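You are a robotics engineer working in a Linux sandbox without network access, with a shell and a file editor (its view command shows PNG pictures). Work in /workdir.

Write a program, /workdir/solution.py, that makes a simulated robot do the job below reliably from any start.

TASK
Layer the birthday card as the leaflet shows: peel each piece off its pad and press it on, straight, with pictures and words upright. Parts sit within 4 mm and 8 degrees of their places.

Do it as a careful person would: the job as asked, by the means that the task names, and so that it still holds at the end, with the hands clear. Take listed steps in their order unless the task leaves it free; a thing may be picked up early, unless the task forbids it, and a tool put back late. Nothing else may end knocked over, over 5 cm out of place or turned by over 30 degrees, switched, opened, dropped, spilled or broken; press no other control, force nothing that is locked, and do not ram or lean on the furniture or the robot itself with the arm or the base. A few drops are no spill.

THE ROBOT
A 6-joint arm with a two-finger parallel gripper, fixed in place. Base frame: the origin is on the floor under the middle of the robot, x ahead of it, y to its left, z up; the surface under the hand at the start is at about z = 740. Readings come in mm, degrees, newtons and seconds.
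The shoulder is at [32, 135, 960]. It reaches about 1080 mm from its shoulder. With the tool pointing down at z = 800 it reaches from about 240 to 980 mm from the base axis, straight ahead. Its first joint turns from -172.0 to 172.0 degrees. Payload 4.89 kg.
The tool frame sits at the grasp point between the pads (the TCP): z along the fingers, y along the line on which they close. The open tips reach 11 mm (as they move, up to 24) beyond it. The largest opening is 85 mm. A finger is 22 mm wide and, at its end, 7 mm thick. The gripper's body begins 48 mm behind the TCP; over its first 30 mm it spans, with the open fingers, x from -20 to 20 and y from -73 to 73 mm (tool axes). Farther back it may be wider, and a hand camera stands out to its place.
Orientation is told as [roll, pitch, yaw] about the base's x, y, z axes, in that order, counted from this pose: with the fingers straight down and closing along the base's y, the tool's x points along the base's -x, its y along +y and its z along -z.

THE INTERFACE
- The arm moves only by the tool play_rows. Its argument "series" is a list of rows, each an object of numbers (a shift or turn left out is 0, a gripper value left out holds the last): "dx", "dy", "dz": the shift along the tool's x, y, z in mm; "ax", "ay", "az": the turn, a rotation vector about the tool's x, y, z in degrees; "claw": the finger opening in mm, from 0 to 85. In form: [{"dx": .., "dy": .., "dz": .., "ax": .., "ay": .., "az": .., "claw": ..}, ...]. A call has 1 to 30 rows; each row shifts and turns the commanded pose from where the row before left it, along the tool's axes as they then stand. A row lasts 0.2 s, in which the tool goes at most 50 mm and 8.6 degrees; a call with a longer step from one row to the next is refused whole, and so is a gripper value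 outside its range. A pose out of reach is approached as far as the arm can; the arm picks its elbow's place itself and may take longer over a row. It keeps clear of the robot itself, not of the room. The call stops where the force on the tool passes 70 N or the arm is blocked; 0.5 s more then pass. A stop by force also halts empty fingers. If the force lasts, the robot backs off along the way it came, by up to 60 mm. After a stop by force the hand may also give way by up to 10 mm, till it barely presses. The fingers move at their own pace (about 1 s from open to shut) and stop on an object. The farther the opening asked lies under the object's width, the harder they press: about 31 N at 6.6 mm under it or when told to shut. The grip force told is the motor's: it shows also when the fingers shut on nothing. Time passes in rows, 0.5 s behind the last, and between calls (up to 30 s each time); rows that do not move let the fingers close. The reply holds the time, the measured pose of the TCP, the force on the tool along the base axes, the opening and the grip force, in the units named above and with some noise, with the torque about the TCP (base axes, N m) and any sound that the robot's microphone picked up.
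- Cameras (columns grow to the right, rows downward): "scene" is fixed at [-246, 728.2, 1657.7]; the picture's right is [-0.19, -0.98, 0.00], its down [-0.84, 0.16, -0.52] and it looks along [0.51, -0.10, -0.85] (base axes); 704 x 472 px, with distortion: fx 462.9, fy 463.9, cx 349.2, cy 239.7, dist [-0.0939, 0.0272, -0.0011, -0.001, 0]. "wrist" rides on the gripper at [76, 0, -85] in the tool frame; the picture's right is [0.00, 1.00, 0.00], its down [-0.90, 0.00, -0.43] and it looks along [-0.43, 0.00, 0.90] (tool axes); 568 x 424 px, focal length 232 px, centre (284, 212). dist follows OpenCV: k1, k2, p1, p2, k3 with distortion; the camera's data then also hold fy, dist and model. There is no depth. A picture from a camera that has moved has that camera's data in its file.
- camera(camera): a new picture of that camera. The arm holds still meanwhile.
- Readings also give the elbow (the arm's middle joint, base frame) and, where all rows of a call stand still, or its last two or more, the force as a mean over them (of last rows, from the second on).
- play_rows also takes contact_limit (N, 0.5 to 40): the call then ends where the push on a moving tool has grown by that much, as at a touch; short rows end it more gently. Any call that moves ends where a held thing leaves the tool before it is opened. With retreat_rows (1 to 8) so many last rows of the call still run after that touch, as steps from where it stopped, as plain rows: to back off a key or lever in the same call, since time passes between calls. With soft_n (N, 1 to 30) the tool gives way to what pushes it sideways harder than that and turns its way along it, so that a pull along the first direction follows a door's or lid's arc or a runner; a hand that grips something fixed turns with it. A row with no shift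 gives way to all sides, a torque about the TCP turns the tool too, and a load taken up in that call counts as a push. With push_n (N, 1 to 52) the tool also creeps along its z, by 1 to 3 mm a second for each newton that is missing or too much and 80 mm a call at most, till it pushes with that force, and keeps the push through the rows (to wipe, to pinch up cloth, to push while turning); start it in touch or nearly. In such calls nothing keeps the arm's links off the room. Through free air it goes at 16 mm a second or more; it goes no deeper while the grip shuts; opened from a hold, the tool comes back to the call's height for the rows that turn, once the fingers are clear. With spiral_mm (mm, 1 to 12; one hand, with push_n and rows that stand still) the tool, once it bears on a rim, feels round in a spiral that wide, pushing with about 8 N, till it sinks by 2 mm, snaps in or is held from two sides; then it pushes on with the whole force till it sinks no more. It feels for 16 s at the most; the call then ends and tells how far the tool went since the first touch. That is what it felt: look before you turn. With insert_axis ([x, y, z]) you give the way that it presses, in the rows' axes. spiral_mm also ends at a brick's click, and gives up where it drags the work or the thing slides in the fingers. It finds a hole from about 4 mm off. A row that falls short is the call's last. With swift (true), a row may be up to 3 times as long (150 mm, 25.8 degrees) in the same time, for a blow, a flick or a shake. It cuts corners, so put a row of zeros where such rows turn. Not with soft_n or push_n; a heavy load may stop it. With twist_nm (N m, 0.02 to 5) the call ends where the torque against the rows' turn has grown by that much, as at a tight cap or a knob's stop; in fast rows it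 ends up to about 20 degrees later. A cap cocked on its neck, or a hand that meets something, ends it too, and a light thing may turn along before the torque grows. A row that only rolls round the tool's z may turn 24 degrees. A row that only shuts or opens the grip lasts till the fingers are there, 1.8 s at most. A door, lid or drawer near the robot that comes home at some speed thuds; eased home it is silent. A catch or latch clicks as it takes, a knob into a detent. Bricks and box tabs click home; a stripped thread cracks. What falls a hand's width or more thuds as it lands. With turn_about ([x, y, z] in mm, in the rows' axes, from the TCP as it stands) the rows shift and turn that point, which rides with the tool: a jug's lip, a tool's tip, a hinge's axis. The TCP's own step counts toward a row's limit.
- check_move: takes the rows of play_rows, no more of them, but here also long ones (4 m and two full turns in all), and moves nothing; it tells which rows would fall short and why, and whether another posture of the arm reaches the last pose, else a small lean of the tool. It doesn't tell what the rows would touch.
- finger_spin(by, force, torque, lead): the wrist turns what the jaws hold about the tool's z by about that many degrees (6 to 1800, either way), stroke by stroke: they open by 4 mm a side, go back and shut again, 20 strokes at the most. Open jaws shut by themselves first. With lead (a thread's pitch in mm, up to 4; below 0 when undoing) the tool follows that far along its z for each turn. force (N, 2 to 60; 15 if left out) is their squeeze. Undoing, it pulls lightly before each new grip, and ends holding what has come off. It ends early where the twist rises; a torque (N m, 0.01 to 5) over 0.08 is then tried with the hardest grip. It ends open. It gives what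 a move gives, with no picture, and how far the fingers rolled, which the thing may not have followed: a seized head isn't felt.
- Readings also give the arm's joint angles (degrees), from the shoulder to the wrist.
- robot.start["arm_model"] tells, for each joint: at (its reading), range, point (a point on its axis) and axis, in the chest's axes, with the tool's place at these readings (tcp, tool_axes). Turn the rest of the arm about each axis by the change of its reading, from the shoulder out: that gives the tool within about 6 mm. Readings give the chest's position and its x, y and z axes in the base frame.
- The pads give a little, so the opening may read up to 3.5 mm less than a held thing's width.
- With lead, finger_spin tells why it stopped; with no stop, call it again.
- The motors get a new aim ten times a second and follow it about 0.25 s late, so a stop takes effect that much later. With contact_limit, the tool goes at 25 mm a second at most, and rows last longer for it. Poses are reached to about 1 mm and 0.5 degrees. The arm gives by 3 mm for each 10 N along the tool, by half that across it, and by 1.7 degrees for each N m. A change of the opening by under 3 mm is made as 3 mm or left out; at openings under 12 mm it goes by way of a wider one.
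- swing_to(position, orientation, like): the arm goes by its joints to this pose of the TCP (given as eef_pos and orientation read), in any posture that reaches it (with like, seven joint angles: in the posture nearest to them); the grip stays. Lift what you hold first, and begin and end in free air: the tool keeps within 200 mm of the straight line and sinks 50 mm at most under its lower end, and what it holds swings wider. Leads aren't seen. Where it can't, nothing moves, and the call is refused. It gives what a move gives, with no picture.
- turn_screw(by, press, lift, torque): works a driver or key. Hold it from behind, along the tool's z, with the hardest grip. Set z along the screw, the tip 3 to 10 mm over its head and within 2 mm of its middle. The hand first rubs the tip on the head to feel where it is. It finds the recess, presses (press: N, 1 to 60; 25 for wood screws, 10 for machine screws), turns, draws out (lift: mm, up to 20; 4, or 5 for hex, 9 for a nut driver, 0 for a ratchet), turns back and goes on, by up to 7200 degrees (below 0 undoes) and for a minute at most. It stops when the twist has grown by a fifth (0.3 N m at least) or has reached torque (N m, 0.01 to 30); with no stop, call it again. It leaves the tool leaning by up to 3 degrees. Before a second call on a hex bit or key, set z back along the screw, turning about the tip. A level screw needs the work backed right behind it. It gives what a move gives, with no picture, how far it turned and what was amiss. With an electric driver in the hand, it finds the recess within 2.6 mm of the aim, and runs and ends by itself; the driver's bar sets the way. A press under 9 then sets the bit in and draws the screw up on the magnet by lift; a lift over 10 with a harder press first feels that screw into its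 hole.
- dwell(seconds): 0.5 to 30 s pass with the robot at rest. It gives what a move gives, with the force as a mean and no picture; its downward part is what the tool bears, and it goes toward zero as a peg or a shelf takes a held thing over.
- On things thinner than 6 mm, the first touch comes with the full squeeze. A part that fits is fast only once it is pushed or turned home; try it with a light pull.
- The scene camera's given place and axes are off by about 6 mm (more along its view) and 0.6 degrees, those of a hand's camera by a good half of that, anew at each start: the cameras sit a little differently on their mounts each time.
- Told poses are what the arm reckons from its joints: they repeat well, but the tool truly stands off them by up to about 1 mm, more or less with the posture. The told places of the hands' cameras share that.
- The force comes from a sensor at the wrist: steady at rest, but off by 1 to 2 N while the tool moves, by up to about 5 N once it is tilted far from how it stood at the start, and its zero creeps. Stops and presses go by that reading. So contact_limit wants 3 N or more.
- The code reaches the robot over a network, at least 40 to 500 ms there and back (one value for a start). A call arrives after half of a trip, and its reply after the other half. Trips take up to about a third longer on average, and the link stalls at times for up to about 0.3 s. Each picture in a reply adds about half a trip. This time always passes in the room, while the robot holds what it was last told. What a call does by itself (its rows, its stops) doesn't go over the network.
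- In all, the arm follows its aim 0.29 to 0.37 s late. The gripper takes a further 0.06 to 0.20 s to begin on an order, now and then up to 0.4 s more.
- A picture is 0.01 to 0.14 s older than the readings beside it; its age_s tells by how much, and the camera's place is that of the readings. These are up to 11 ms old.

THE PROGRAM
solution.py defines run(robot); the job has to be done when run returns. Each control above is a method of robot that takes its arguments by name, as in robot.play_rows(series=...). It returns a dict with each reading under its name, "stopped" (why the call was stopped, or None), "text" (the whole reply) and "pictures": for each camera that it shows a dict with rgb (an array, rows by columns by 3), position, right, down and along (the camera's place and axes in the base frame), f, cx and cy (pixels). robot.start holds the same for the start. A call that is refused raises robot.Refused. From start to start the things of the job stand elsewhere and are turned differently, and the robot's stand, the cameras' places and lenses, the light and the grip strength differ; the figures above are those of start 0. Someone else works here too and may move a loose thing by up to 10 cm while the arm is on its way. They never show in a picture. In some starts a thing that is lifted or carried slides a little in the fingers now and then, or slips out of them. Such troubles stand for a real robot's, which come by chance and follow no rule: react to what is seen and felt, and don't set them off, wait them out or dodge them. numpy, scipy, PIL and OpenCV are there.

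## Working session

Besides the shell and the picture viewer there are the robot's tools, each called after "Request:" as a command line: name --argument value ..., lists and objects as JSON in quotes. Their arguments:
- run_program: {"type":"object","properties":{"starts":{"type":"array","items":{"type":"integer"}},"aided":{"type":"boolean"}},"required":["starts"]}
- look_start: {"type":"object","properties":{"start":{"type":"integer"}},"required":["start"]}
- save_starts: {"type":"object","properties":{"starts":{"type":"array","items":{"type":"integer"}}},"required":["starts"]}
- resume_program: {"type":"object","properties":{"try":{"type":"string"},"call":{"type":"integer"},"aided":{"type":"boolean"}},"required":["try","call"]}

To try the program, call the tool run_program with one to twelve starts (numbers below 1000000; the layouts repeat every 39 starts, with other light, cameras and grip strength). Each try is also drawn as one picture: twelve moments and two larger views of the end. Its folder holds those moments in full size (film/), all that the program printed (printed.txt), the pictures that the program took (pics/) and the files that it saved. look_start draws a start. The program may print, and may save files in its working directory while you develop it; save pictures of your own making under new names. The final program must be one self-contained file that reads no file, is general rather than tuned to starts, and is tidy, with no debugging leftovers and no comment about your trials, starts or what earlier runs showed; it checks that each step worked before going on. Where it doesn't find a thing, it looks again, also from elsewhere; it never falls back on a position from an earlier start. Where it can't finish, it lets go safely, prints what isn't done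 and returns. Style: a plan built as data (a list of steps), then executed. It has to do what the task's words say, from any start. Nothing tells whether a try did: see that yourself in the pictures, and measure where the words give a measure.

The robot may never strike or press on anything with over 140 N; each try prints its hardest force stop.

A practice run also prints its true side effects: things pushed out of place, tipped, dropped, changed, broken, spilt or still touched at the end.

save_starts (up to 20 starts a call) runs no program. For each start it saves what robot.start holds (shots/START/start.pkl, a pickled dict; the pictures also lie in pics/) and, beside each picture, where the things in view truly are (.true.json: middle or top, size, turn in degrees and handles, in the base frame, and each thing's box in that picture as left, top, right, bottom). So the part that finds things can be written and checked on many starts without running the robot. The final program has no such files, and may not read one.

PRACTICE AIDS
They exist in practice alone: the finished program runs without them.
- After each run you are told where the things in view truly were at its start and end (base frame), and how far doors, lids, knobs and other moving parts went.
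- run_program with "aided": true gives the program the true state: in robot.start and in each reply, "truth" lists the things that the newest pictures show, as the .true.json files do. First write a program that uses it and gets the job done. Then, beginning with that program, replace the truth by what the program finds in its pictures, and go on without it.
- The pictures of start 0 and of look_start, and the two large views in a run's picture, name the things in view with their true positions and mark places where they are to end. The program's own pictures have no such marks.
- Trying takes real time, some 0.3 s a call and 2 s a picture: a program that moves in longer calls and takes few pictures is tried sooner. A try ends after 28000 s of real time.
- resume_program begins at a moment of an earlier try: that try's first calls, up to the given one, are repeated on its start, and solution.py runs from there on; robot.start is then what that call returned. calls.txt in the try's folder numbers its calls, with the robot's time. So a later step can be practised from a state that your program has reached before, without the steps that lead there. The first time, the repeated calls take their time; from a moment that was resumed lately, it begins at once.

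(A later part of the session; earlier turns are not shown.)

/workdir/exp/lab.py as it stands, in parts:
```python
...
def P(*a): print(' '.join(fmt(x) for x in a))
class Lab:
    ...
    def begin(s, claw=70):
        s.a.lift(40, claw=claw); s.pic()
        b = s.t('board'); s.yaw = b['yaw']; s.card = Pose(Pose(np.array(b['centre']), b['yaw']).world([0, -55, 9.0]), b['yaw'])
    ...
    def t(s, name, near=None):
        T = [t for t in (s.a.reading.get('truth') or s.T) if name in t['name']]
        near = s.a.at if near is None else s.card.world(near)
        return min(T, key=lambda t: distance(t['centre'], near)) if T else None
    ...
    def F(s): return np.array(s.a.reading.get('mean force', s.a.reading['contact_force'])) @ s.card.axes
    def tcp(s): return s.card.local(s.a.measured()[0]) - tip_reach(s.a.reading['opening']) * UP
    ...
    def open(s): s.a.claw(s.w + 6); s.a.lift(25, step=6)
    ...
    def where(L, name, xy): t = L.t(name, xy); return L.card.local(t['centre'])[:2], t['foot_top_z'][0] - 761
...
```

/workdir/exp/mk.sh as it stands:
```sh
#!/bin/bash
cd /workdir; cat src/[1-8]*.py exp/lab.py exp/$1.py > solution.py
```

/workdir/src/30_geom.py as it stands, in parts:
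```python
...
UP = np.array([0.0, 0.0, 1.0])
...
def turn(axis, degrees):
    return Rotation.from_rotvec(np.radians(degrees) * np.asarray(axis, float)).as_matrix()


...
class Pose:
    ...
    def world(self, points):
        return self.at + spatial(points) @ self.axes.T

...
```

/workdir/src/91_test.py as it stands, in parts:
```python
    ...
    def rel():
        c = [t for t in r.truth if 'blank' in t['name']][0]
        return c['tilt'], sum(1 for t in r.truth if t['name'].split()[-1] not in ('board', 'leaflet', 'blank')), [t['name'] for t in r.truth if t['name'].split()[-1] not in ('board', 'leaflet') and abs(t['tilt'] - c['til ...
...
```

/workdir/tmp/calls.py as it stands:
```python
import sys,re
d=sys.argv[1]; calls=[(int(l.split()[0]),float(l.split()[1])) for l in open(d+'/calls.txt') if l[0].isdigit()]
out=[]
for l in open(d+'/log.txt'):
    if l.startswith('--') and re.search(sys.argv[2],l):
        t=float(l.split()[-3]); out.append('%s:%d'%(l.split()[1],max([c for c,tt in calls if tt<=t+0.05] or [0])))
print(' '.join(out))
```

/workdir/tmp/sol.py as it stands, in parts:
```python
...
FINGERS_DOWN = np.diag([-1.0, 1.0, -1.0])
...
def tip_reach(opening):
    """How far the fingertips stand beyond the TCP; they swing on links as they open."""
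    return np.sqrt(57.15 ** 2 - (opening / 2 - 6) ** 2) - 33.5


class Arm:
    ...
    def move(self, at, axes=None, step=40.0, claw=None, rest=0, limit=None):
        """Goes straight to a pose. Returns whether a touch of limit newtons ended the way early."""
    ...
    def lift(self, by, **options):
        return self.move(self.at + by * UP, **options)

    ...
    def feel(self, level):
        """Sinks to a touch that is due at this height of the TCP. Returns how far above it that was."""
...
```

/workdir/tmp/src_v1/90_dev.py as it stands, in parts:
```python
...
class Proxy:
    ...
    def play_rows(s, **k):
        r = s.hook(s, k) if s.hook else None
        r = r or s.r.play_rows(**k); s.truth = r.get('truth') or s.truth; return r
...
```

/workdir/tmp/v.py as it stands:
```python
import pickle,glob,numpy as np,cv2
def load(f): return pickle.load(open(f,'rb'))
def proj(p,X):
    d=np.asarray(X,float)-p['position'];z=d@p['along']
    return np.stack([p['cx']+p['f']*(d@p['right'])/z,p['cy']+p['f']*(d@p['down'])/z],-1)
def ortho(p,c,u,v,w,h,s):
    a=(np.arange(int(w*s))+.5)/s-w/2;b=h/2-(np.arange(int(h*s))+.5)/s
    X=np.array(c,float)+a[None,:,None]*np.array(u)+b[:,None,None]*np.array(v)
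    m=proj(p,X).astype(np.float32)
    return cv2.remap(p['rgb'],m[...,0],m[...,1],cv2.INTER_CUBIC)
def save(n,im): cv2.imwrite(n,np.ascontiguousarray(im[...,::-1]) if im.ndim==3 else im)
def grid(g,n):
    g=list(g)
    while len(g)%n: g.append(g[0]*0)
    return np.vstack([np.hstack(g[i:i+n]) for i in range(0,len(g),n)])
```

```bash
cd /workdir && for d in runs/042_*; do echo $d; grep -E '^(hand|-- carry)' $d/log.txt | paste -sd' ' | sed 's/-- /\n/g' | grep hand | awk '{print}' | sed -E 's/the (.*) for .*hand pic [0-9]+//' | cut -c1-130; done
```

```text
runs/042_start2
carry_0  0.76 vs place [-0.75 -0.80 26.8] -0.27 vs truth [-1.5 -1.1 3.5] -0.40 tilt 0 
carry_1  0.65 vs place [-1.3 -1.0 27.1] 0.07 vs truth [-1.9 -1.3 2.8] 0.00 tilt 0 
carry_2  0.59 vs place [-1.2 -2.1 23.8] 0.04 vs truth [-1.7 -2.3 1.5] 0.83 tilt 9 
carry_3  0.72 vs place [-1.5 -2.0 23.5] -0.19 vs truth [-2.3 -1.0 3.2] -0.40 tilt 0 
carry_4  0.60 vs place [-0.89 -0.72 22.5] -0.31 vs truth [-2.7 -0.94 3.2] -0.30 tilt 0 
carry_5  0.63 vs place [-0.24 0.32 22.0] 0.44 vs truth [-2.1 -1.4 2.6] 0.21 tilt 0 
carry_6  0.62 vs place [-1.1 0.10 17.9] 1.8 vs truth [-1.7 -0.56 2.6] 1.4 tilt 0 
carry_7  0.59 vs place [-2.3 -2.2 20.4] 0.01 vs truth [-2.7 -1.1 3.1] 0.90 tilt 0 
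carry_8  0.75 vs place [-0.73 -1.1 18.6] -0.00 vs truth [-1.7 -0.32 2.3] -0.10 tilt 0 
carry_9  0.87 vs place [-0.75 -0.89 25.8] 0.20 vs truth [-1.3 -0.99 2.5] 0.20 tilt 0 
carry_10  0.57 vs place [-2.0 0.36 22.9] 0.41 vs truth [-2.7 -1.1 2.6] 0.42 tilt 0 
carry_11  0.76 vs place [0.13 -2.9 25.1] -1.4 vs truth [-0.49 -3.8 4.3] -1.5 tilt 0 
carry_11  0.72 vs place [-0.87 0.41 21.6] 0.16 vs truth [0.17 -0.83 -0.23] -179.9 tilt 162
runs/042_start3
carry_0  0.74 vs place [-0.49 0.10 26.8] -0.03 vs truth [-0.53 0.62 3.0] -0.10 tilt 1 
carry_1  0.64 vs place [-0.41 0.94 26.8] -0.04 vs truth [-0.84 1.2 4.0] -0.10 tilt 0 
carry_2  0.68 vs place [0.20 0.36 26.7] -0.03 vs truth [-0.29 0.83 2.9] -0.10 tilt 0 
carry_3  0.73 vs place [0.12 0.31 22.6] 0.09 vs truth [-0.47 0.28 2.8] -0.10 tilt 0 
carry_4  0.60 vs place [-1.1 2.0 22.2] 0.75 vs truth [-0.52 1.4 4.4] 0.80 tilt 0 
carry_5  0.66 vs place [0.47 -0.09 21.4] 0.17 vs truth [-0.32 0.89 2.5] 0.11 tilt 0 
carry_6  0.62 vs place [-1.2 -0.33 18.7] 0.13 vs truth [-1.6 0.92 2.9] 0.10 tilt 0 
carry_7  0.63 vs place [-1.2 -0.55 20.7] 0.32 vs truth [-0.74 -0.01 2.9] 1.2 tilt 0 
carry_8  0.79 vs place [0.13 2.3 17.3] -0.27 vs truth [0.29 1.2 2.5] -0.40 tilt 0 
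carry_9  0.88 vs place [0.73 1.4 26.4] 0.06 vs truth [0.10 0.54 3.6] 0.00 tilt 0 
carry_10  0.60 vs place [0.38 1.3 22.9] 0.02 vs truth [-0.10 0.61 3.1] 0.00 tilt 0 
carry_11  0.72 vs place [-1.0 -1.2 24.4] 1.2 vs truth [-0.30 -1.0 2.1] 1.1 tilt 1 
carry_12  0.69 vs place [-0.21 0.41 24.7] -0.10 vs truth [-1.2 0.43 -0.13] -0.20 tilt 0 
carry_13  0.71 vs place [2.3 0.27 25.1] 0.17 vs truth [1.5 0.14 0.27] -0.10 tilt 0 
carry_13  0.78 vs place [2.4 -2.0 23.5] -2.7 vs truth [-0.05 0.50 2.6] 1.8 tilt 1
runs/042_start31
carry_0  0.71 vs place [-0.53 0.87 26.8] -0.05 vs truth [0.12 1.1 2.2] -0.10 tilt 0 
carry_1  0.65 vs place [-0.16 1.6 25.8] -0.11 vs truth [0.00 1.2 2.2] -0.10 tilt 0 
carry_2  0.65 vs place [0.35 0.90 27.1] 0.14 vs truth [0.38 1.4 2.5] -0.10 tilt 0 
carry_3  0.75 vs place [0.34 1.5 23.1] 0.04 vs truth [0.30 1.1 2.5] 0.00 tilt 0 
carry_4  0.63 vs place [-0.22 0.70 23.3] -0.02 vs truth [-1.00 1.3 2.7] 0.00 tilt 0 
carry_5  0.69 vs place [-0.77 0.83 23.4] -0.06 vs truth [0.40 1.4 1.8] 0.00 tilt 0 
carry_6  0.60 vs place [-0.79 1.5 18.1] 0.22 vs truth [-0.76 0.94 1.5] 0.00 tilt 0 
carry_7  0.54 vs place [-1.5 -0.07 20.9] -1.1 vs truth [-0.57 0.45 2.3] -0.18 tilt 0 
carry_8  0.72 vs place [0.26 0.71 19.0] 0.06 vs truth [-0.22 1.3 2.4] 0.00 tilt 1 
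carry_9  0.75 vs place [-1.0 1.0 27.1] -0.01 vs truth [-0.44 1.4 5.5] 0.00 tilt 0 
carry_10  0.62 vs place [1.6 1.7 22.8] 0.21 vs truth [0.22 1.3 2.2] 0.20 tilt 0 
carry_11  0.78 vs place [-0.66 -1.4 23.3] 0.03 vs truth [-0.40 -0.67 1.2] -1.0 tilt 0 
carry_12  0.65 vs place [-3.2 2.0 24.8] -0.05 vs truth [-1.7 0.77 0.17] 0.00 tilt 1 
carry_13  0.70 vs place [-1.5 2.1 25.4] -0.37 vs truth [-0.92 0.88 -0.23] 0.50 tilt 1
runs/042_start4
carry_0  0.62 vs place [-0.80 -0.06 23.9] -0.06 vs truth [-0.32 -1.2 2.5] -1.1 tilt 6 
carry_0  0.78 vs place [-0.76 0.78 23.8] -0.21 vs truth [0.32 0.39 2.4] -0.46 tilt 1 
carry_1  0.67 vs place [-0.04 -1.3 25.9] -0.00 vs truth [-0.34 0.54 3.5] -0.20 tilt 1 
carry_2  0.68 vs place [-1.0 -0.97 26.5] -0.02 vs truth [-0.27 -0.45 3.1] -0.20 tilt 0 
carry_3  0.77 vs place [0.38 0.25 23.4] 0.02 vs truth [0.14 0.28 2.0] -0.20 tilt 0 
carry_4  0.65 vs place [0.11 0.58 21.8] -0.06 vs truth [-0.19 -0.05 2.4] -0.10 tilt 1 
carry_5  0.66 vs place [-0.25 -0.30 19.8] 0.23 vs truth [0.58 -0.32 2.4] 0.20 tilt 0 
carry_6  0.61 vs place [-0.67 -0.05 19.0] 0.20 vs truth [-1.0 0.53 2.6] 0.10 tilt 0 
carry_7  0.56 vs place [0.08 -0.89 20.7] 1.4 vs truth [-0.21 0.09 2.3] 2.3 tilt 0 
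carry_8  0.77 vs place [1.7 0.64 18.6] -0.29 vs truth [0.79 0.33 2.2] -0.40 tilt 0 
carry_9  0.90 vs place [1.1 -0.14 26.1] -0.19 vs truth [0.36 -0.25 1.7] -0.30 tilt 0 
carry_10  0.61 vs place [-0.39 -0.28 23.0] -0.28 vs truth [0.28 -0.06 3.6] -0.40 tilt 0 
carry_11  0.77 vs place [-0.14 0.66 24.0] 1.3 vs truth [0.27 -1.3 2.1] 1.2 tilt 0 
carry_12  0.63 vs place [-0.88 0.11 25.9] -0.03 vs truth [-1.3 -0.06 0.47] -0.20 tilt 0 
carry_13  0.66 vs place [-0.39 0.16 24.6] 0.13 vs truth [-1.4 0.57 0.17] -0.10 tilt 0
runs/042_start5
carry_0  0.76 vs place [-0.50 -1.2 26.3] -0.19 vs truth [0.40 -0.83 3.7] -0.20 tilt 0 
carry_1  0.70 vs place [-0.95 -1.1 26.8] -0.07 vs truth [-0.11 -1.9 3.2] -0.10 tilt 0 
carry_2  0.67 vs place [0.60 -0.71 27.4] -0.48 vs truth [-0.13 -0.71 3.8] -0.30 tilt 0 
carry_3  0.79 vs place [-0.25 -0.62 22.3] -0.30 vs truth [0.70 -0.55 3.7] -0.30 tilt 0 
carry_4  0.69 vs place [0.94 -0.03 23.1] 0.29 vs truth [1.3 -1.1 2.5] 0.30 tilt 0 
carry_5  0.62 vs place [-1.4 -2.7 22.3] -0.37 vs truth [-0.86 -1.6 7.6] -0.26 tilt 2 
carry_6  0.63 vs place [-0.87 -0.97 17.9] 0.05 vs truth [0.13 -0.92 3.3] 0.00 tilt 0 
carry_7  0.57 vs place [-0.79 -0.04 21.0] -0.02 vs truth [0.14 -1.1 3.4] 0.90 tilt 0 
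carry_8  0.77 vs place [1.3 -1.1 18.2] -0.06 vs truth [1.1 -0.74 2.6] -0.10 tilt 0 
carry_9  0.93 vs place [1.5 -1.4 26.3] -0.05 vs truth [0.70 -0.46 2.7] 0.00 tilt 0 
carry_10  0.64 vs place [0.87 -0.37 22.2] -0.38 vs truth [0.25 -1.0 3.6] -0.30 tilt 0 
carry_11  0.70 vs place [0.70 -1.8 25.0] 0.36 vs truth [-0.14 -2.7 2.9] 0.30 tilt 0 
carry_12  0.70 vs place [-1.1 0.33 24.3] -0.16 vs truth [-0.96 -0.52 0.67] -0.10 tilt 0 
carry_13  0.71 vs place [1.1 0.15 24.4] 0.46 vs truth [1.1 -0.28 0.77] 0.40 tilt 0
runs/042_start6
carry_0  0.81 vs place [-0.27 0.66 26.9] -0.10 vs truth [0.18 -0.35 2.3] 0.00 tilt 0 
carry_1  0.70 vs place [-0.63 -0.80 27.0] -0.03 vs truth [0.46 -0.03 2.4] 0.10 tilt 0 
carry_2  0.74 vs place [0.23 0.22 27.1] 0.38 vs truth [-0.43 0.16 2.5] 0.50 tilt 0 
carry_3  0.81 vs place [-1.6 -1.2 22.3] 0.04 vs truth [0.16 -0.57 2.7] 0.10 tilt 0 
carry_4  0.67 vs place [0.47 -0.83 22.4] -0.08 vs truth [0.54 -0.55 2.8] 0.10 tilt 0 
carry_5  0.74 vs place [1.6 1.0 20.8] -0.08 vs truth [0.03 -0.02 3.1] 0.21 tilt 0 
carry_6  0.61 vs place [-1.6 0.16 18.7] 1.1 vs truth [-0.76 -0.12 3.1] 1.3 tilt 0 
carry_7  0.62 vs place [-0.97 -0.28 20.9] -0.93 vs truth [-0.21 -0.74 2.3] 0.02 tilt 0 
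carry_8  0.78 vs place [0.31 -1.2 19.3] -0.06 vs truth [1.1 -0.14 1.7] -0.10 tilt 0 
carry_9  0.90 vs place [1.3 -0.59 26.5] 0.20 vs truth [0.43 -0.41 2.9] 0.30 tilt 0 
carry_10  0.60 vs place [-1.7 -0.03 23.3] -0.19 vs truth [-1.1 0.14 2.7] -0.10 tilt 1 
carry_11  0.82 vs place [0.09 -1.7 24.2] -0.12 vs truth [-0.27 -0.10 1.1] 0.00 tilt 1 
carry_12  0.67 vs place [-0.87 1.4 25.5] -0.00 vs truth [0.21 -0.46 -1.1] 0.30 tilt 0 
carry_13  0.70 vs place [-0.40 -0.06 23.5] 0.28 vs truth [0.45 0.56 -0.13] 0.20 tilt 0
```

```bash
cd /workdir && for d in runs/042_*; do echo "== $d"; grep -v '^card' $d/log.txt | grep -B4 -A3 'slipped' | grep -v '^--$' | cut -c1-140; done
```

```text
== runs/042_start2
hold [0.00 [0.00 0.00 12.7] 56 68.0] tilt 0.00
grip 56.0 18.2 [-0.47 -0.06 0.79]
-- carry_2 the floral mat for (-56, 12) 162.6 cpu 21.9
stop stopped in row 7: the held thing left the tool; the commande [83.9 792.6 805.1]
fail it slipped out of the fingers
-- locate_2 the floral mat for (-56, 12) 164.6 cpu 21.9
locate pic 20 0.62 vs place [-235.9 -25.3 -1.3] -1.5 vs truth [-0.83 -0.79 2.4] -1.6 tilt 12
locate pic 21 0.97 vs place [-235.9 -25.8 -1.3] 0.02 vs truth [-0.83 -1.3 2.3] -0.10 tilt 12
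grip 39.1 17.4 [-0.07 0.27 -0.20]
loose [-0.00 1.0 0.00] [0.52 0.00 -1.2]
-- carry_11 the bow for (0, 52) 702.9 cpu 37.4
stop stopped in row 5: the held thing left the tool; the commande [305.9 704.2 909.8]
fail it slipped out of the fingers
-- locate_11 the bow for (0, 52) 711.7 cpu 38.6
locate pic 84 0.82 vs place [46.1 42.9 -3.8] -7.0 vs truth [-1.6 -1.7 2.3] 174.0 tilt 162
locate pic 85 0.86 vs place [47.0 43.9 -6.0] 0.07 vs truth [-0.73 -0.71 0.16] -179.0 tilt 162
== runs/042_start3
== runs/042_start31
hold [0.00 [0.00 2.5 16.5] 39 51.0] tilt 0.00
grip 38.8 17.2 [0.10 0.29 -0.20]
-- carry_11 the bow for (0, 52) 570.6 cpu 31.9
stop stopped in row 12: the held thing left the tool; the command [607.6 219.2 807.5]
fail it slipped out of the fingers
-- locate_11 the bow for (0, 52) 573.5 cpu 31.9
locate pic 65 0.87 vs place [158.0 -34.0 -6.0] -0.00 vs truth [-0.46 1.4 0.86] -0.10 tilt 0
locate pic 66 0.85 vs place [158.5 -34.5 -6.0] -0.00 vs truth [0.04 0.94 0.86] -0.10 tilt 0
== runs/042_start4
hold [0.00 [0.00 0.00 12.7] 56 68.0] tilt 0.00
grip 56.0 17.3 [-0.28 -0.19 0.09]
-- carry_0 the floral mat for (56, 12) 66.0 cpu 19.6
stop stopped in row 5: the held thing left the tool; the commande [251.8 696.6 805.1]
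fail it slipped out of the fingers
-- locate_0 the floral mat for (56, 12) 67.6 cpu 19.6
locate pic 10 0.82 vs place [-172.7 -16.6 -2.5] -0.77 vs truth [0.52 -0.83 2.0] -0.86 tilt 9
locate pic 11 0.87 vs place [-173.2 -16.6 -2.5] -0.77 vs truth [0.03 -0.83 2.0] -0.86 tilt 9
-- carry_0 the floral mat for (56, 12) 83.4 cpu 20.4
hand pic 12 0.62 vs place [-0.80 -0.06 23.9] -0.06 vs truth [-0.32 -1.2 2.5] -1.1 tilt 6
-- lower_0 the floral mat for (56, 12) 86.2 cpu 20.6
stop stopped in row 6: the held thing left the tool; the commande [372.8 619.4 786.4]
fail it slipped out of the fingers
-- locate_0 the floral mat for (56, 12) 92.3 cpu 20.6
locate pic 13 0.80 vs place [-4.5 2.5 0.00] 2.3 vs truth [0.25 -0.04 2.6] 0.25 tilt 0
-- peel_0 the floral mat for (56, 12) 97.4 cpu 20.8
hold [0.00 [-0.00 -3.0 16.2] 42 54.0] tilt 0.00
grip 42.0 16.8 [0.00 -0.01 0.18]
-- carry_5 the dandelion tile for (-56, 12) 344.8 cpu 26.6
stop stopped in row 10: the held thing left the tool; the command [224.5 784.0 807.0]
fail it slipped out of the fingers
-- locate_5 the dandelion tile for (-56, 12) 347.3 cpu 26.6
locate pic 41 0.87 vs place [-151.9 38.9 -10.0] 2.0 vs truth [0.19 -0.37 2.6] -0.08 tilt 0
locate pic 42 0.87 vs place [-152.3 38.4 -10.0] 2.0 vs truth [-0.29 -0.89 2.6] -0.08 tilt 0
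== runs/042_start5
== runs/042_start6
hold [0.00 [0.00 2.5 16.5] 39 51.0] tilt 0.00
grip 39.1 5.9 [0.48 0.13 0.00]
-- carry_11 the bow for (0, 52) 716.4 cpu 33.1
stop stopped in row 11: the held thing left the tool; the command [418.4 580.4 807.7]
fail it slipped out of the fingers
-- locate_11 the bow for (0, 52) 719.5 cpu 33.1
locate pic 66 0.91 vs place [163.3 -36.1 -6.0] 0.25 vs truth [0.04 -0.26 0.86] 0.30 tilt 0
locate pic 67 0.92 vs place [163.8 -36.6 -6.0] 0.25 vs truth [0.55 -0.76 0.86] 0.30 tilt 0
-- peel_13 the rose for (73, -41) 836.2 cpu 34.3
hold [0.00 [0.00 0.00 18.5] 19.5 31.5] tilt 0.00
grip 19.6 4.5 [0.26 -0.13 0.41]
-- carry_13 the rose for (73, -41) 849.8 cpu 34.3
fail it slipped out of the fingers
-- locate_13 the rose for (73, -41) 852.8 cpu 34.3
locate pic 78 0.79 vs place [11.2 -0.30 0.00] 0.12 vs truth [0.96 -0.01 0.36] 0.20 tilt 0
-- peel_13 the rose for (73, -41) 856.9 cpu 34.4
```

```bash
cd /workdir && awk '/-- locate_13/{f=1} f' runs/042_start3/log.txt | grep -v '^card' | grep -v 'force on the tool changed' | cut -c1-150 | head -90
```

```text
-- locate_13 the rose for (73, -41) 679.9 cpu 33.3
locate pic 74 0.81 vs place [162.2 26.2 3.0] 0.06 vs truth [-1.1 0.27 0.16] -0.08 tilt 0
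-- peel_13 the rose for (73, -41) 682.8 cpu 33.3
hold [0.00 [0.00 0.00 18.5] 19.5 31.5] tilt 0.00
grip 19.6 19.8 [0.22 0.20 0.11]
-- carry_13 the rose for (73, -41) 691.2 cpu 33.3
hand pic 75 0.71 vs place [2.3 0.27 25.1] 0.17 vs truth [1.5 0.14 0.27] -0.10 tilt 0
SLID [2.5 -0.00 0.00] 0.00
-- lower_13 the rose for (73, -41) 694.0 cpu 33.4
lower [0.33 0.12 -0.01]
-- release_13 the rose for (73, -41) 698.5 cpu 33.4
laid pic 76 0.87 vs place [-2.0 0.50 0.00] 0.00 vs truth [-0.00 0.36 1.2] -0.22 tilt 0
-- press_13 the rose for (73, -41) 702.4 cpu 33.4
press -0.31 8.9 2.0
pressed pic 77 0.85 vs place [4.1 0.08 0.00] 0.19 vs truth [0.33 0.76 -0.84] 0.78 tilt 1
MOVED 6.1 0.85
press 1.2 9.4 4.3
pressed pic 78 0.87 vs place [4.1 -0.42 0.00] 0.19 vs truth [0.34 0.26 -0.84] 0.78 tilt 1
-- confirm_13 the rose for (73, -41) 741.2 cpu 33.6
check pic 79 0.90 vs place [7.5 0.50 0.00] 0.00 vs truth [0.06 -0.19 -0.84] -1.1 tilt 1
fail it doesn't lie in its place
-- locate_13 the rose for (73, -41) 742.7 cpu 33.6
locate pic 80 0.93 vs place [7.8 0.45 0.00] 1.9 vs truth [0.35 -0.23 -0.84] 0.78 tilt 1
-- press_13 the rose for (73, -41) 754.2 cpu 35.0
press 1.1 9.2 1.3
pressed pic 84 0.90 vs place [-2.6 0.75 0.00] 1.9 vs truth [0.07 0.65 -0.84] 1.7 tilt 1
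MOVED 10.0 0.90
press 1.1 9.1 1.6
pressed pic 85 0.63 vs place [17.3 -3.1 0.00] 1.6 vs truth [6.7 0.04 -13.8] 0.72 tilt 28
MOVED 10.6 0.63
press 0.89 10.1 4.3
pressed pic 86 0.87 vs place [-2.8 -2.2 0.00] 1.6 vs truth [0.11 0.48 -0.84] 2.7 tilt 1
MOVED 10.2 0.87
press 1.1 10.0 4.3
pressed pic 87 0.60 vs place [16.2 -1.7 0.00] 1.6 vs truth [6.4 0.81 -13.8] -0.28 tilt 5
MOVED 9.2 0.60
press 1.1 10.5 4.3
pressed pic 88 0.88 vs place [-2.9 -2.7 0.00] 1.4 vs truth [0.11 0.48 -0.84] 1.7 tilt 1
MOVED 10.2 0.88
fail it doesn't stay down
-- locate_13 the rose for (73, -41) 897.8 cpu 35.4
locate pic 89 0.88 vs place [-3.7 -2.2 2.1] 1.4 vs truth [0.05 0.29 1.2] 1.7 tilt 1
-- peel_13 the rose for (73, -41) 909.3 cpu 36.7
hold [2.4 [8.8 8.8 22.0] 19.5 31.5] tilt 13.2
grip 10.4 0.40 [1.2 0.37 0.95]
fail the fingers didn't close on it
stop stopped in row 3: the held thing left the tool; the commande [283.7 556.6 799.0]
-- locate_13 the rose for (73, -41) 922.6 cpu 36.9
locate pic 93 0.85 vs place [-9.4 -4.9 2.4] 1.4 vs truth [-0.23 1.1 1.6] 4.7 tilt 1
-- peel_13 the rose for (73, -41) 926.8 cpu 37.0
hold [1.5 [-0.00 -9.6 21.5] 19.5 25.5] tilt 16.8
grip 13.7 0.30 [0.07 -0.28 1.0]
fail the fingers didn't close on it
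-- locate_13 the rose for (73, -41) 941.3 cpu 37.1
locate pic 95 0.78 vs place [-8.4 -2.3 3.7] 3.8 vs truth [0.52 1.0 2.9] 4.7 tilt 1
-- peel_13 the rose for (73, -41) 954.9 cpu 38.5
hold [0.13 [6.5 0.00 20.2] 19.5 31.5] tilt 0.00
grip 19.6 20.3 [0.13 0.40 -0.05]
loose [1.0 -0.00 0.00] [0.09 -1.8 0.70]
-- carry_13 the rose for (73, -41) 971.1 cpu 38.6
hand pic 100 0.78 vs place [2.4 -2.0 23.5] -2.7 vs truth [-0.05 0.50 2.6] 1.8 tilt 1
SLID [4.5 0.50 0.00] 0.00
-- lower_13 the rose for (73, -41) 972.3 cpu 38.6
lower [-0.55 -0.17 2.1]
-- release_13 the rose for (73, -41) 981.5 cpu 38.6
laid pic 101 0.91 vs place [0.50 -1.0 0.00] 0.00 vs truth [-0.55 -0.00 -0.84] 2.4 tilt 1
-- press_13 the rose for (73, -41) 984.5 cpu 38.7
press 1.3 8.9 2.9
pressed pic 102 0.18 vs place [20.9 0.34 0.00] 0.62 vs truth [6.7 0.45 -13.8] 2.4 tilt 0
MOVED inf 0.18
press 1.3 8.9 2.3
pressed pic 103 0.89 vs place [1.4 0.63 0.00] 0.62 vs truth [0.66 0.30 -0.84] 0.45 tilt 1
-- confirm_13 the rose for (73, -41) 1028.6 cpu 38.8
check pic 106 0.93 vs place [1.0 -0.50 0.00] 0.00 vs truth [0.56 -0.22 -0.84] -0.14 tilt 1
-- press_8 the yellow butterfly for (56, 6) 1038.9 cpu 40.1
press 1.9 8.3 4.0
pressed pic 107 0.84 vs place [-0.40 0.07 0.00] -0.83 vs truth [0.79 0.24 1.2] -1.0 tilt 1
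-- confirm_8 the yellow butterfly for (56, 6) 1059.5 cpu 40.3
check pic 108 0.86 vs place [-0.50 -0.00 0.00] 0.00 vs truth [0.21 0.22 1.2] -0.28 tilt 1
-- press_10 the sentiment strip for (0, -41) 1061.3 cpu 40.4
press 1.1 8.3 3.2
pressed pic 109 0.76 vs place [-0.50 -2.5 0.00] -1.0 vs truth [1.1 0.06 2.2] -0.32 tilt 1
MOVED 2.0 0.76
press 0.99 7.8 3.6
pressed pic 110 0.78 vs place [-1.00 -2.5 0.00] -1.0 vs truth [0.61 0.07 2.2] -0.32 tilt 1
-- confirm_10 the sentiment strip for (0, -41) 1098.5 cpu 41.0
check pic 111 0.74 vs place [0.00 -2.5 0.00] -1.0 vs truth [0.92 0.09 2.2] -0.07 tilt 1
END worst [2.6 1.0] card tilt 1 [[the floral mat for (56, 12) 1.1 0.00 1 -2.0] [the floral mat for (0, 12) 1.5 0.00 1 -2.0] [the floral mat for (-56, 
stop stopped in row 1: the held thing left the tool; the commande [216.2 687.8 787.1]
TILT 1 14 []
```

```bash
cd /workdir && cat > tmp/s1.py <<'E'
import sys; sys.path.insert(0,'tmp')
from v import *
g=[]
for f in ['runs/042_start3/075_*','runs/042_start3/076_*','runs/042_start3/085_*','runs/042_start3/102_*','runs/042_start2/072_*','runs/042_start2/087_*','runs/042_start2/095_*','runs/042_start2/114_*']:
    d=load(glob.glob(f)[0]); im=d['pic']['rgb']
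    g.append(cv2.resize(im[200:320,224:344],None,fx=3,fy=3,interpolation=cv2.INTER_CUBIC))
save('tmp/a.png',grid(g,4))
print([t for t in d['truth'] if 'bow' in t['name']])
d=load(glob.glob('runs/042_start3/085_*')[0]); print([t for t in d['truth'] if 'rose' in t['name']], d['last']['eef_pos'])
E
python3 tmp/s1.py
```

```text
[{'name': 'resin bow', 'centre': [348.0, 690.0, 826.0], 'size': [39.0, 16.0, 8.0], 'yaw': -57.0, 'tilt': 116, 'foot_top_z': [811.0, 840.0]}]
[{'name': 'paper rose', 'centre': [171.0, 655.0, 766.0], 'size': [20.0, 20.0, 9.0], 'yaw': -45.0, 'tilt': 1, 'foot_top_z': [761.0, 770.0]}, {'name': 'paper rose', 'centre': [275.0, 545.0, 780.0], 'size': [20.0, 20.0, 9.0], 'yaw': -45.0, 'tilt': 28, 'foot_top_z': [771.0, 789.0]}] [284.4, 539.7, 810.6]
```

View /workdir/tmp/a.png

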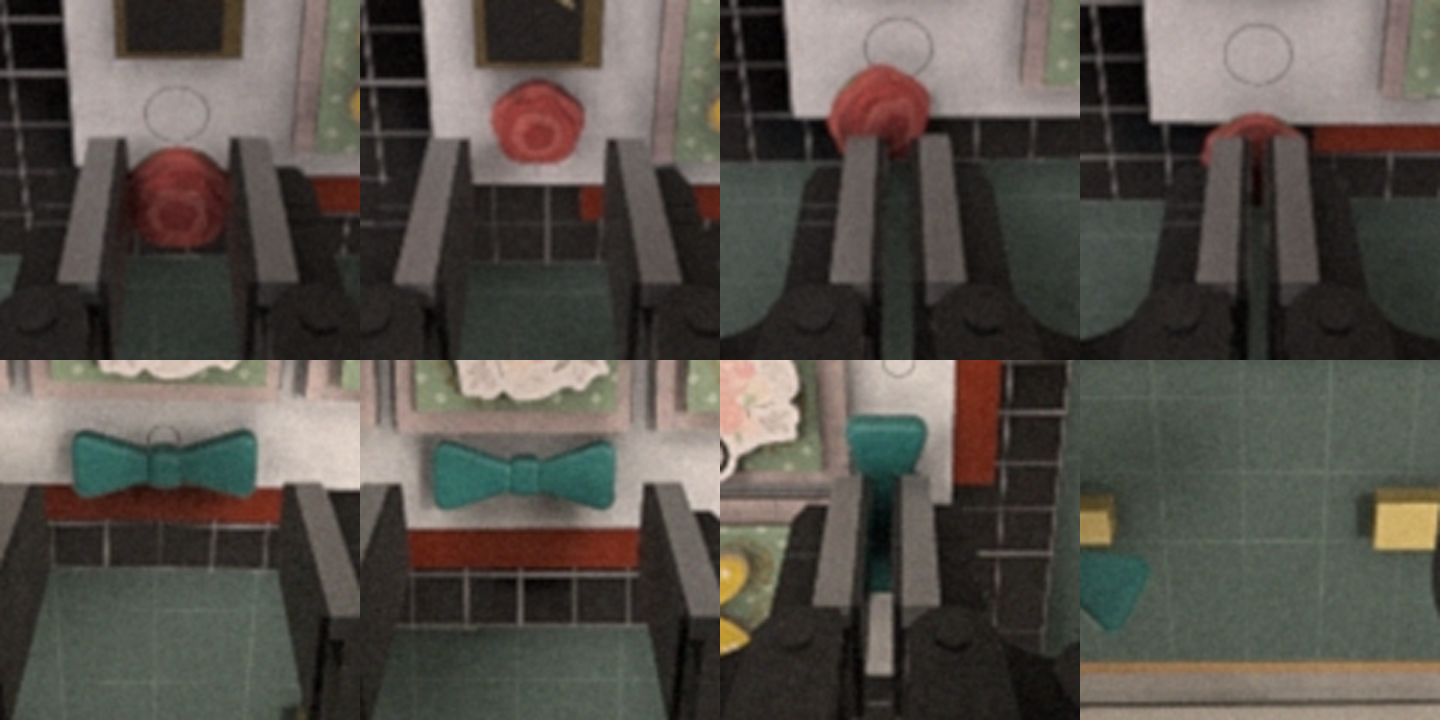

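```bash
cd /workdir && ls -t exp/*.py | head -20; for f in $(ls -t exp/e*.py | head -7); do echo "## $f"; cat $f; done
```

```text
exp/e9.py
exp/e8.py
exp/e6.py
exp/lab.py
exp/e7.py
exp/e5.py
exp/e4.py
exp/e3.py
exp/e2.py
exp/e1.py
## exp/e9.py
def run(robot):
    L = Lab(robot); a = L.a; L.begin()
    def trial(name, w, home, z, under, off, way):
        xy = np.add(home, off); L.down(xy, z + .7, 0); L.open(); L.press(home, z + 4); L.look(home)
        L.grab(name, xy, w, z + .9); s0 = L.rel(name), L.rel(under, home); idle = L.F(); fs = []
        for i in range(4):
            a.move(a.at + L.card.axes @ [1.8 * way[0], 1.8 * way[1], .15], step=.6); fs.append((L.F() - idle)[:2] @ way)
        a.lift(4, step=2, rest=1); came = L.where(under, home)[1] > z - 3
        P('LOWER CAME' if came else 'ok', way, *s0, '->', L.rel(name), L.rel(under, home), fs)
        if came:
            p = L.where(under, home)[0]; a.move(a.at + L.card.axes @ [*(home - p), 0], rest=1); a.lift(-4.5, step=2); return False
        a.lift(12); return True
    def series(name, w, home, z, under, cases):
        for off, way in cases:
            if not trial(name, w, np.array(home), z, under, off, way):
                L.open(); L.press(home, z + 4); L.look(home); L.grab(name, home, w, z + .9); tq = []
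                for i in range(5): a.move(a.at, turn(UP, 2.5) @ a.axes, rest=1); tq.append(a.reading['torque'][2])
                a.lift(4, step=2, rest=1); P('   twist', tq, L.rel(name), L.rel(under, home))
                if L.where(under, home)[1] > z - 3: a.move(a.at, turn(UP, -12.5) @ a.axes); a.lift(-4, step=2); L.open(); L.press(home, z + 4); return
                a.lift(12)
        L.down(home, z + .7, 0); L.open(); L.press(home, z + 4)
    L.fetch('dandelion', (-175, 85), 48)
    series('dandelion', 48, (56, 12), 4, 'floral', [((-8, 0), (1, 0)), ((0, 6), (0, -1)), ((-12, 4), (0, 1)), ((4, -5), (0, -1)), ((5, 0), (1, 0))])
    L.fetch('yellow', (335, 85), 26)
    series('yellow', 26, (56, 12), 8, 'dandelion', [((-8, 0), (1, 0)), ((0, 6), (0, -1))])
    L.fetch('foil', (-75, 145), 26); L.down((0, -41), 0.7); L.open(); L.press((0, -41), 4); L.fetch('sentiment', (75, 145), 19)
    series('sentiment', 19, (0, -41), 4, 'foil', [((-8, 0), (1, 0)), ((0, 4), (0, -1)), ((6, 0), (1, 0))])
## exp/e8.py
VARIANTS = (('base', 5, (0, 0), (5, 3), 130),)
def run(robot):
    L = Lab(robot); a = L.a; L.begin(); rng = np.random.default_rng(3)
    home = np.array([-40, -45]); L.take('rose', (175, -15), 19.5); L.touch(home); L.open(); L.look(home)
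    def state(): return L.rel('rose'), L.rel('blank'), L.tcp()
    def up(): return L.where('rose', home)[1] > 1 or L.t('rose', home)['tilt'] > 4
    for name, claw, off, spread, n in VARIANTS:
        R = turn(UP, L.yaw) @ FINGERS_DOWN
        W = lambda p, z: L.card.world([*(p + off), z]) - R[:, 2] * tip_reach(claw)
        p = L.where('rose', home)[0]
        a.move(W(p, 22), R, claw=claw, rest=8); a.move(W(p, 13), step=3, rest=2); L.idle = L.F(); top = 9 + a.feel(W(p, 9)[2]); a.move(W(p, 13.5), step=2, rest=1)
        res = []
        for k in range(n):
            p = L.where('rose', home)[0]
            if up() or np.linalg.norm(p - home) > 14 or L.t('blank')['tilt'] > 2: P('astray', name, ''.join(res), *state()); return
            d = rng.uniform(-1, 1, 2) * spread; rows = []
            for z, st, rest in ((top + 3, 8, 1), (top - 3.0, 1.3, 2)):
                rows += a.rows(W(p + d, z), R, st, 8) + [{'dz': 0}] * rest; a.at, a.axes = W(p + d, z), R
            a.reading = robot.play_rows(series=rows); rec = [*(L.tcp()[:2] - p), L.tcp()[2], *(L.F() - L.idle)]
            a.move(W(p + d, top + 4), R, step=1.9, rest=1)
            open('rec.txt', 'a').write(name + ' ' + ' '.join('%.2f' % x for x in rec + [up()]) + '\n')
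            if up():
                s0 = state(); res.append('X')
                for j in range(6):
                    a.move(W(p + d, top - 2), step=1, rest=1); d = d + [2.5 * (-1) ** j, 0]; a.move(W(p + d, top - 2), step=1); a.move(W(p + d, top + 4), step=1.5, rest=2)
                    if not up(): break
                P('  ', rec, *s0[:2], 'freed after', j + 1, L.rel('rose'))
            else: res.append('.')
        P(name, top, a.reading['opening'], ''.join(res))
## exp/e6.py
def run(robot):
    L = Lab(robot); a = L.a; L.begin()
    def fix(mode, force, xy):
        e = L.touch(xy); out = [mode, force, e]
        if mode != 'top':
            if force: L.bear(force)
            out += [L.F() - L.idle]
            if mode == 'relax': a.move([*a.at[:2], a.measured()[0][2] - .5], step=1.0, rest=2); out += [L.F() - L.idle]
            L.open()
        else:
            L.open(); out += L.toppress(xy, force)
            if out[-1] == 'CLING': a.lift(-10, step=3); a.claw(30); a.lift(-7, step=2); a.claw(16); a.claw(30); a.lift(25)
        return out
    items = [('rose', (-66, -45)), ('rose', (66, -45))]; src = [(175, -15), (235, -15)]
    for mode in [('top', 3), ('top', 6), ('top', 4.5), ('load', 6)] * 5:
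        outs = []
        for (n, xy), s in zip(items, src):
            if not L.retake(s): return
            outs.append(fix(*mode, xy))
        res, c = L.slidetest(items); src = [xy for _, xy in items]
        for r, o in zip(res, outs): P(r, *o)
        if L.t('blank')['tilt'] > 0: return
## exp/e7.py
def run(robot):
    L = Lab(robot); a = L.a; L.begin()
    L.look((60, -15)); L.take('rose', (175, -15), 19.5); a.move(L.card.world([0, 0, 60])); L.pic()
    def follows():
        z = a.measured()[0][2]; xy = a.at[:2].copy()
        a.move([*xy, z + 3.5], step=1.5, rest=2); b = L.t('blank')['foot_top_z'][1] > 762
        a.move([*xy, z + 0.6], step=1.5, rest=1); return b
    def free(way):
        fs = []
        for i in range(10):
            aim = a.at + L.card.axes @ [.6 * way, 0, 0]; a.move(aim, rest=2); a.at = aim; fs.append(abs((L.F() - L.idle)[0]))
        a.lift(8, step=3); return fs
    way = 1
    for force in (0, 2.5, 4, 6, 9, 14) * 2:
        e = L.touch((0, 0))
        if force: L.bear(force)
        out = [force, e, L.F() - L.idle, L.rel('rose'), 'A', follows()]
        a.claw(25.5); a.claw(22.5, 16.5); out += ['B', follows()]
        way = -way; P(*out, free(way), L.rel('blank'))
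        if L.t('blank')['foot_top_z'][1] > 761: return
## exp/e5.py
def run(robot):
    L = Lab(robot); a = L.a; L.begin()
    for xy in ((175, -15), (315, -15)):
      for lean, d in ((30, 50), (45, 60), (52, 75)):
        R = turn(UP, L.yaw + 90) @ turn([0, 1, 0], -lean) @ FINGERS_DOWN
        along = R @ [-0.43, 0, 0.9]; down = R @ [-0.9, 0, -0.43]
        ray = along - 0.45 * down; ray /= np.linalg.norm(ray)
        at = L.card.world([*xy, 8]) - d * ray - R @ CAMERA_IN_TOOL
        P(L.card.local(at), L.card.local(at + R @ CAMERA_IN_TOOL))
        a.move(at + 60 * UP, R, claw=85); a.move(at, step=6, limit=6, rest=1); L.pic('side'); a.lift(60)
## exp/e4.py
def run(robot):
    L = Lab(robot); L.begin(); L.tilttest()
## exp/e3.py
def run(robot):
    L = Lab(robot); a = L.a; L.begin()
    L.fetch('dandelion', (-175, 85), 48); L.drop((0, -43)); L.test('tile fell on card', 'dandelion', (0, -43), 42, gturn=90)
    L.down((0, -43), 0.7); L.open(); L.press((0, -43), 4); L.test('tile pressed on card', 'dandelion', (0, -43), 42, gturn=90)
    L.drop((-28, 12)); L.test('tile fell on 2 mats', 'dandelion', (-28, 12), 48, 'floral')
    L.drop((48, 12)); L.test('tile fell on mat', 'dandelion', (48, 12), 48, 'floral')
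    L.down((40, 12), 4.7); L.open(); L.press((40, 12), 8); L.test('tile pressed off', 'dandelion', (40, 12), 48, 'floral')
    L.down((56, 12), 4.7); L.open(); L.press((56, 12), 8); L.test('tile pressed', 'dandelion', (56, 12), 48, 'floral', way=(0, 1))
    L.down((56, 12), 4.7); L.open(); L.press((56, 12), 8)
    L.fetch('yellow', (335, 85), 26); L.drop((56, 10)); L.test('yellow fell on tile', 'yellow', (56, 10), 26, 'dandelion')
    L.down((56, 6), 8.7); L.open(); L.press((56, 6), 12); L.test('yellow pressed on tile', 'yellow', (56, 6), 26, 'dandelion')
    L.down((0, 6), 4.7); L.open(); L.press((0, 6), 8); L.test('yellow pressed on mat', 'yellow', (0, 6), 26, 'floral')
    L.down((335, 85), 3.7); L.open()
    L.fetch('foil', (-75, 145), 26); L.drop((0, -38)); L.test('foil fell on card', 'foil', (0, -38), 26)
    L.down((0, -41), 0.7); L.open(); L.press((0, -41), 4)
    L.fetch('sentiment', (75, 145), 19); L.drop((5, -41)); L.test('words fell on foil', 'sentiment', (5, -41), 19, 'foil', way=(-1, 0))
    L.down((0, -41), 4.7); L.open(); L.press((0, -41), 8); L.test('words pressed on foil', 'sentiment', (5, -41), 19, 'foil', way=(-1, 0))
    L.down((0, -41), 4.7); L.open(); L.press((0, -41), 8)
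```

```bash
cd /workdir && for r in 036 037 038 039 040; do echo "## $r"; cut -c1-200 runs/${r}_start14/printed.txt | head -34; done | cut -c1-160 | head -110; python3 tmp/calls.py runs/042_start3 'press_1[123]|lower_1[123]|locate_1[123]'
```

```text
## 036
held top 3 -0.03 [0.98 -0.88 2.9] 9.4
held top 3 0.37 [0.11 -0.70 2.8] 9.4
held top 6 -0.43 [0.18 -1.7 6.4] 9.3
held top 6 -0.03 [0.07 -1.7 7.2] 9.3
held top 4.5 0.47 [-0.11 -0.67 4.0] 9.5
held top 4.5 -0.13 [-0.18 0.27 4.5] 9.2 CLING
LOOSE18 load 6 -0.03 [1.2 -1.5 6.8]
LOOSE19 load 6 -0.23 [0.35 -1.4 6.7]
held top 3 -0.43 [-0.47 0.22 3.7] 9.5
held top 3 -0.13 [0.08 -0.05 2.6] 9.3
held top 6 0.07 [1.1 -0.95 7.1] 9.6
held top 6 -0.63 [0.28 -2.2 7.6] 9.1
LOOSE6 top 4.5 0.07 [0.28 -1.2 4.4] 9.6 CLING
held top 4.5 0.07 [-0.06 -0.95 4.6] 9.5
LOOSE19 load 6 0.27 [1.1 -1.7 6.7]
held load 6 -0.33 [0.31 -2.0 7.0]
held top 3 -0.23 [0.28 -0.67 4.3] 9.4
held top 3 -0.03 [0.16 -0.83 4.7] 9.4 CLING
held top 6 0.37 [0.66 -1.2 7.3] 9.2
held top 6 -0.23 [0.24 -1.6 7.3] 9.1
held top 4.5 -0.23 [0.35 -0.57 4.6] 9.5
held top 4.5 0.27 [-0.64 -0.59 4.4] 9.6
LOOSE19 load 6 0.37 [0.78 -1.6 6.5]
held load 6 -0.03 [0.02 -1.4 7.2]
Traceback (most recent call last):
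  File "solution.py", line 1204, in run
    res, c = L.slidetest(items); src = [xy for _, xy in items]
             ~~~~~~~~~~~^^^^^^^
  File "solution.py", line 1146, in slidetest
    t = L.t('blank'); c = L.where('blank', (0, 0))[0]
## 037
base level 9.6 F [0.36 -0.26 3.9] ................
wide level 8.0 F [-0.91 0.77 3.0] ................
wider level 6.5 F [0.20 0.86 2.8] ................
one level 9.6 F [0.91 -0.26 3.9] ................
astray rose(-38 -44 z-1 y-2 t19) blank(0 -0 z-2 y0 t0)
## 038
long F [0.11 -0.63 6.9] ................
  cling hard 14 [-0.45 -0.99] [0.54 0.05 8.1] rose(-40 -45 z3 y0 t2) blank(1 1 z-2 y0 t2) [0.06 0.28 -0.01] [-39.7 -47.6 12.9]
   freed after 1 rose(-39 -45 z0 y0 t0) blank(1 1 z-2 y0 t0) [-0.16 0.06 0.14] [-36.9 -48.0 13.1]
hard F [-1.5 0.28 8.6] ..............X.
fresh F [-0.33 -0.94 5.6] ................
freshlong F [-0.63 -0.62 4.3] ................
## 039
astray base ......................... rose(-39 -42 z0 y0 t19) blank(-1 1 z-2 y0 t0) [-39.9 -45.7 13.6]
## 040
   [1.6 0.85 9.4 -0.91 -0.45 5.4] rose(-39 -48 z0 y-1 t13) blank(-1 1 z-2 y0 t0) freed after 1 rose(-37 -46 z0 y0 t0)
   [-5.3 2.5 9.4 -2.3 0.83 5.0] rose(-37 -48 z4 y0 t2) blank(0 -0 z-2 y1 t2) freed after 1 rose(-36 -48 z0 y0 t0)
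base 9.5 4.4 ...........................................................................................................................X.....X
locate_11:362 lower_11:374 press_11:379 locate_12:391 lower_12:403 press_12:409 locate_13:424 lower_13:433 press_13:438 locate_13:463 press_13:471 locate_13:562 locate_13:578 locate_13:590 lower_13:610 press_13:619
```

```bash
cd /workdir && for d in runs/042_*; do echo "== $d"; grep -E '^(-- press|press |pressed|MOVED)' $d/log.txt | awk '/^-- /{printf "\n%s:", $2} /^press /{printf " [e%s F%s o%s]", $2,$3,$4} /^MOVED/{printf " MOVED %s", $2}' | grep -E 'press_(6|8|11|12|13)|MOVED'; echo; done
```

```text
== runs/042_start2
press_6: [e-0.01 F9.4 o3.6]
press_8: [e0.09 F8.5 o3.6]
press_11: [e-0.31 F8.3 o4.4] MOVED 2.1 [e-0.21 F8.9 o3.6]
press_11: [e-0.11 F8.9 o4.0] MOVED inf [e0.09 F9.5 o4.0] MOVED inf [e-0.11 F8.7 o4.0] MOVED inf [e-0.01 F9.1 o4.0] MOVED inf [e-0.11 F8.9 o3.6] MOVED inf

== runs/042_start3
press_6: [e-0.01 F8.4 o2.3]
press_8: [e-0.01 F9.2 o5.9]
press_11: [e-0.21 F8.2 o2.3]
press_12: [e-0.31 F8.3 o2.3]
press_13: [e-0.31 F8.9 o2.0] MOVED 6.1 [e1.2 F9.4 o4.3]
press_13: [e1.1 F9.2 o1.3] MOVED 10.0 [e1.1 F9.1 o1.6] MOVED 10.6 [e0.89 F10.1 o4.3] MOVED 10.2 [e1.1 F10.0 o4.3] MOVED 9.2 [e1.1 F10.5 o4.3] MOVED 10.2
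press_13: [e1.3 F8.9 o2.9] MOVED inf [e1.3 F8.9 o2.3]
press_8: [e1.9 F8.3 o4.0]
press_10: [e1.1 F8.3 o3.2] MOVED 2.0 [e0.99 F7.8 o3.6]

== runs/042_start31
press_6: [e0.09 F8.2 o2.8]
press_8: [e0.09 F7.2 o3.2]
press_11: [e-0.21 F9.0 o4.0]
press_12: [e-0.21 F9.3 o4.8]
press_13: [e-0.11 F9.9 o4.4]

== runs/042_start4
press_6: [e0.09 F7.6 o3.2]
press_8: [e-0.01 F8.1 o3.2]
press_11: [e-0.21 F8.1 o3.5]
press_12: [e-0.01 F8.5 o3.5]
press_13: [e-0.21 F8.6 o4.0]

== runs/042_start5
press_6: [e0.09 F8.7 o4.0] MOVED inf [e0.09 F8.9 o3.1]
press_8: [e-0.01 F8.3 o3.1]
press_11: [e-0.01 F7.8 o3.6]
press_12: [e-0.31 F8.8 o3.1]
press_13: [e-0.11 F9.5 o3.6]

== runs/042_start6
press_6: [e-0.11 F8.3 o5.3] MOVED inf [e0.09 F9.8 o4.8]
press_8: [e-0.01 F8.9 o4.8]
press_11: [e-0.51 F8.5 o5.3]
press_12: [e-0.21 F7.8 o5.5]
press_13: [e-0.11 F9.0 o5.5]
```

```bash
cd /workdir && sed -n '436,456p' runs/042_start3/calls.txt | cut -c1-220
```

```text
436 698.5 s play_rows
437 700.4 s play_rows
438 702.4 s play_rows
439 702.5 s camera
440 703.9 s play_rows
441 705.1 s play_rows
442 707.3 s play_rows
443 708.5 s play_rows
444 711.1 s play_rows
445 713.7 s play_rows
446 715.9 s play_rows
447 718.0 s play_rows
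448 719.8 s play_rows
449 721.4 s play_rows
450 722.6 s play_rows
451 722.8 s camera
452 723.9 s play_rows
453 726.1 s play_rows
454 728.3 s play_rows
455 729.9 s play_rows
456 732.5 s play_rows
```

```bash
cd /workdir
cat > exp/e10.py <<'E'
# name, claw, offset, lean about y, depth, rest, n
VARIANTS = (('base', 5, (0, 0), 0, 0, 4.5, 8, 40), ('shut', 0, (0, 0), 0, 0, 4.5, 8, 30), ('lean', 5, (0, 0), 8, 0, 4.5, 8, 30), ('flank', 12, (0, 0), 0, 0, 4.5, 8, 30), ('one', 30, (0, 18.5), 0, 0, 4.5, 8, 30))
def run(robot):
    L = Lab(robot); a = L.a; L.begin(claw=None); rng = np.random.default_rng(3)
    home = np.array([72, -41])
    def state(): return L.rel('rose'), L.rel('blank'), L.tcp()
    def up(): return L.where('rose', home)[1] > 1 or L.t('rose', home)['tilt'] > 4
    for name, claw, off, lean, lean2, depth, rest_n, n in VARIANTS:
        R = turn(UP, L.yaw) @ turn([0, 1, 0], lean) @ turn([1, 0, 0], lean2) @ FINGERS_DOWN
        W = lambda p, z: L.card.world([*(p + off), z]) - R[:, 2] * tip_reach(claw)
        p = L.where('rose', home)[0]
        a.lift(12, step=4); a.move(W(p, 24), R, claw=claw + 12, rest=2); a.claw(claw); a.move(W(p, 13), step=3, rest=2); L.idle = L.F(); top = 9 + a.feel(W(p, 9)[2]); a.move(W(p, top + 4), step=2, rest=1)
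        res = []; ops = []
        for k in range(n):
            d = rng.uniform(-1, 1, 2)
            if not up():
                p = L.where('rose', home)[0]
                if np.linalg.norm(p - home) > 12 or L.t('blank')['tilt'] > 2: P('astray', name, ''.join(res), *state()); return
                rows = []
                for z, st, rest in ((top + 3, 8, 1), (top - depth, 1.0, rest_n)):
                    rows += a.rows(W(p + d, z), R, st, 8) + [{'dz': 0}] * rest; a.at, a.axes = W(p + d, z), R
                a.reading = robot.play_rows(series=rows); rec = [*(L.tcp()[:2] - p - off), L.tcp()[2], *(L.F() - L.idle), a.reading['opening']]; ops.append(rec)
                a.move(W(p + d, top + 4), R, step=1.9, rest=1)
                open('rec.txt', 'a').write(name + ' ' + ' '.join('%.2f' % x for x in rec + [up()]) + '\n')
            else: rec = 'at feel'
            if up():
                s0 = state(); res.append('X')
                for j in range(6):
                    a.move(W(p + d, top - 2), step=1, rest=1); d = d + [3 * (-1) ** j * np.sign(home[0] - p[0] + .01), 0]; a.move(W(p + d, top - 2), step=1); a.move(W(p + d, top + 4), step=1.5, rest=2)
                    if not up(): break
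                P('  ', rec, *s0, 'freed after', j + 1, L.rel('rose'))
                if up(): return
            else: res.append('.')
        P(name, top, np.mean(ops, 0)[2:], ''.join(res))
E
exp/mk.sh e10
```

```text
(no output)
```

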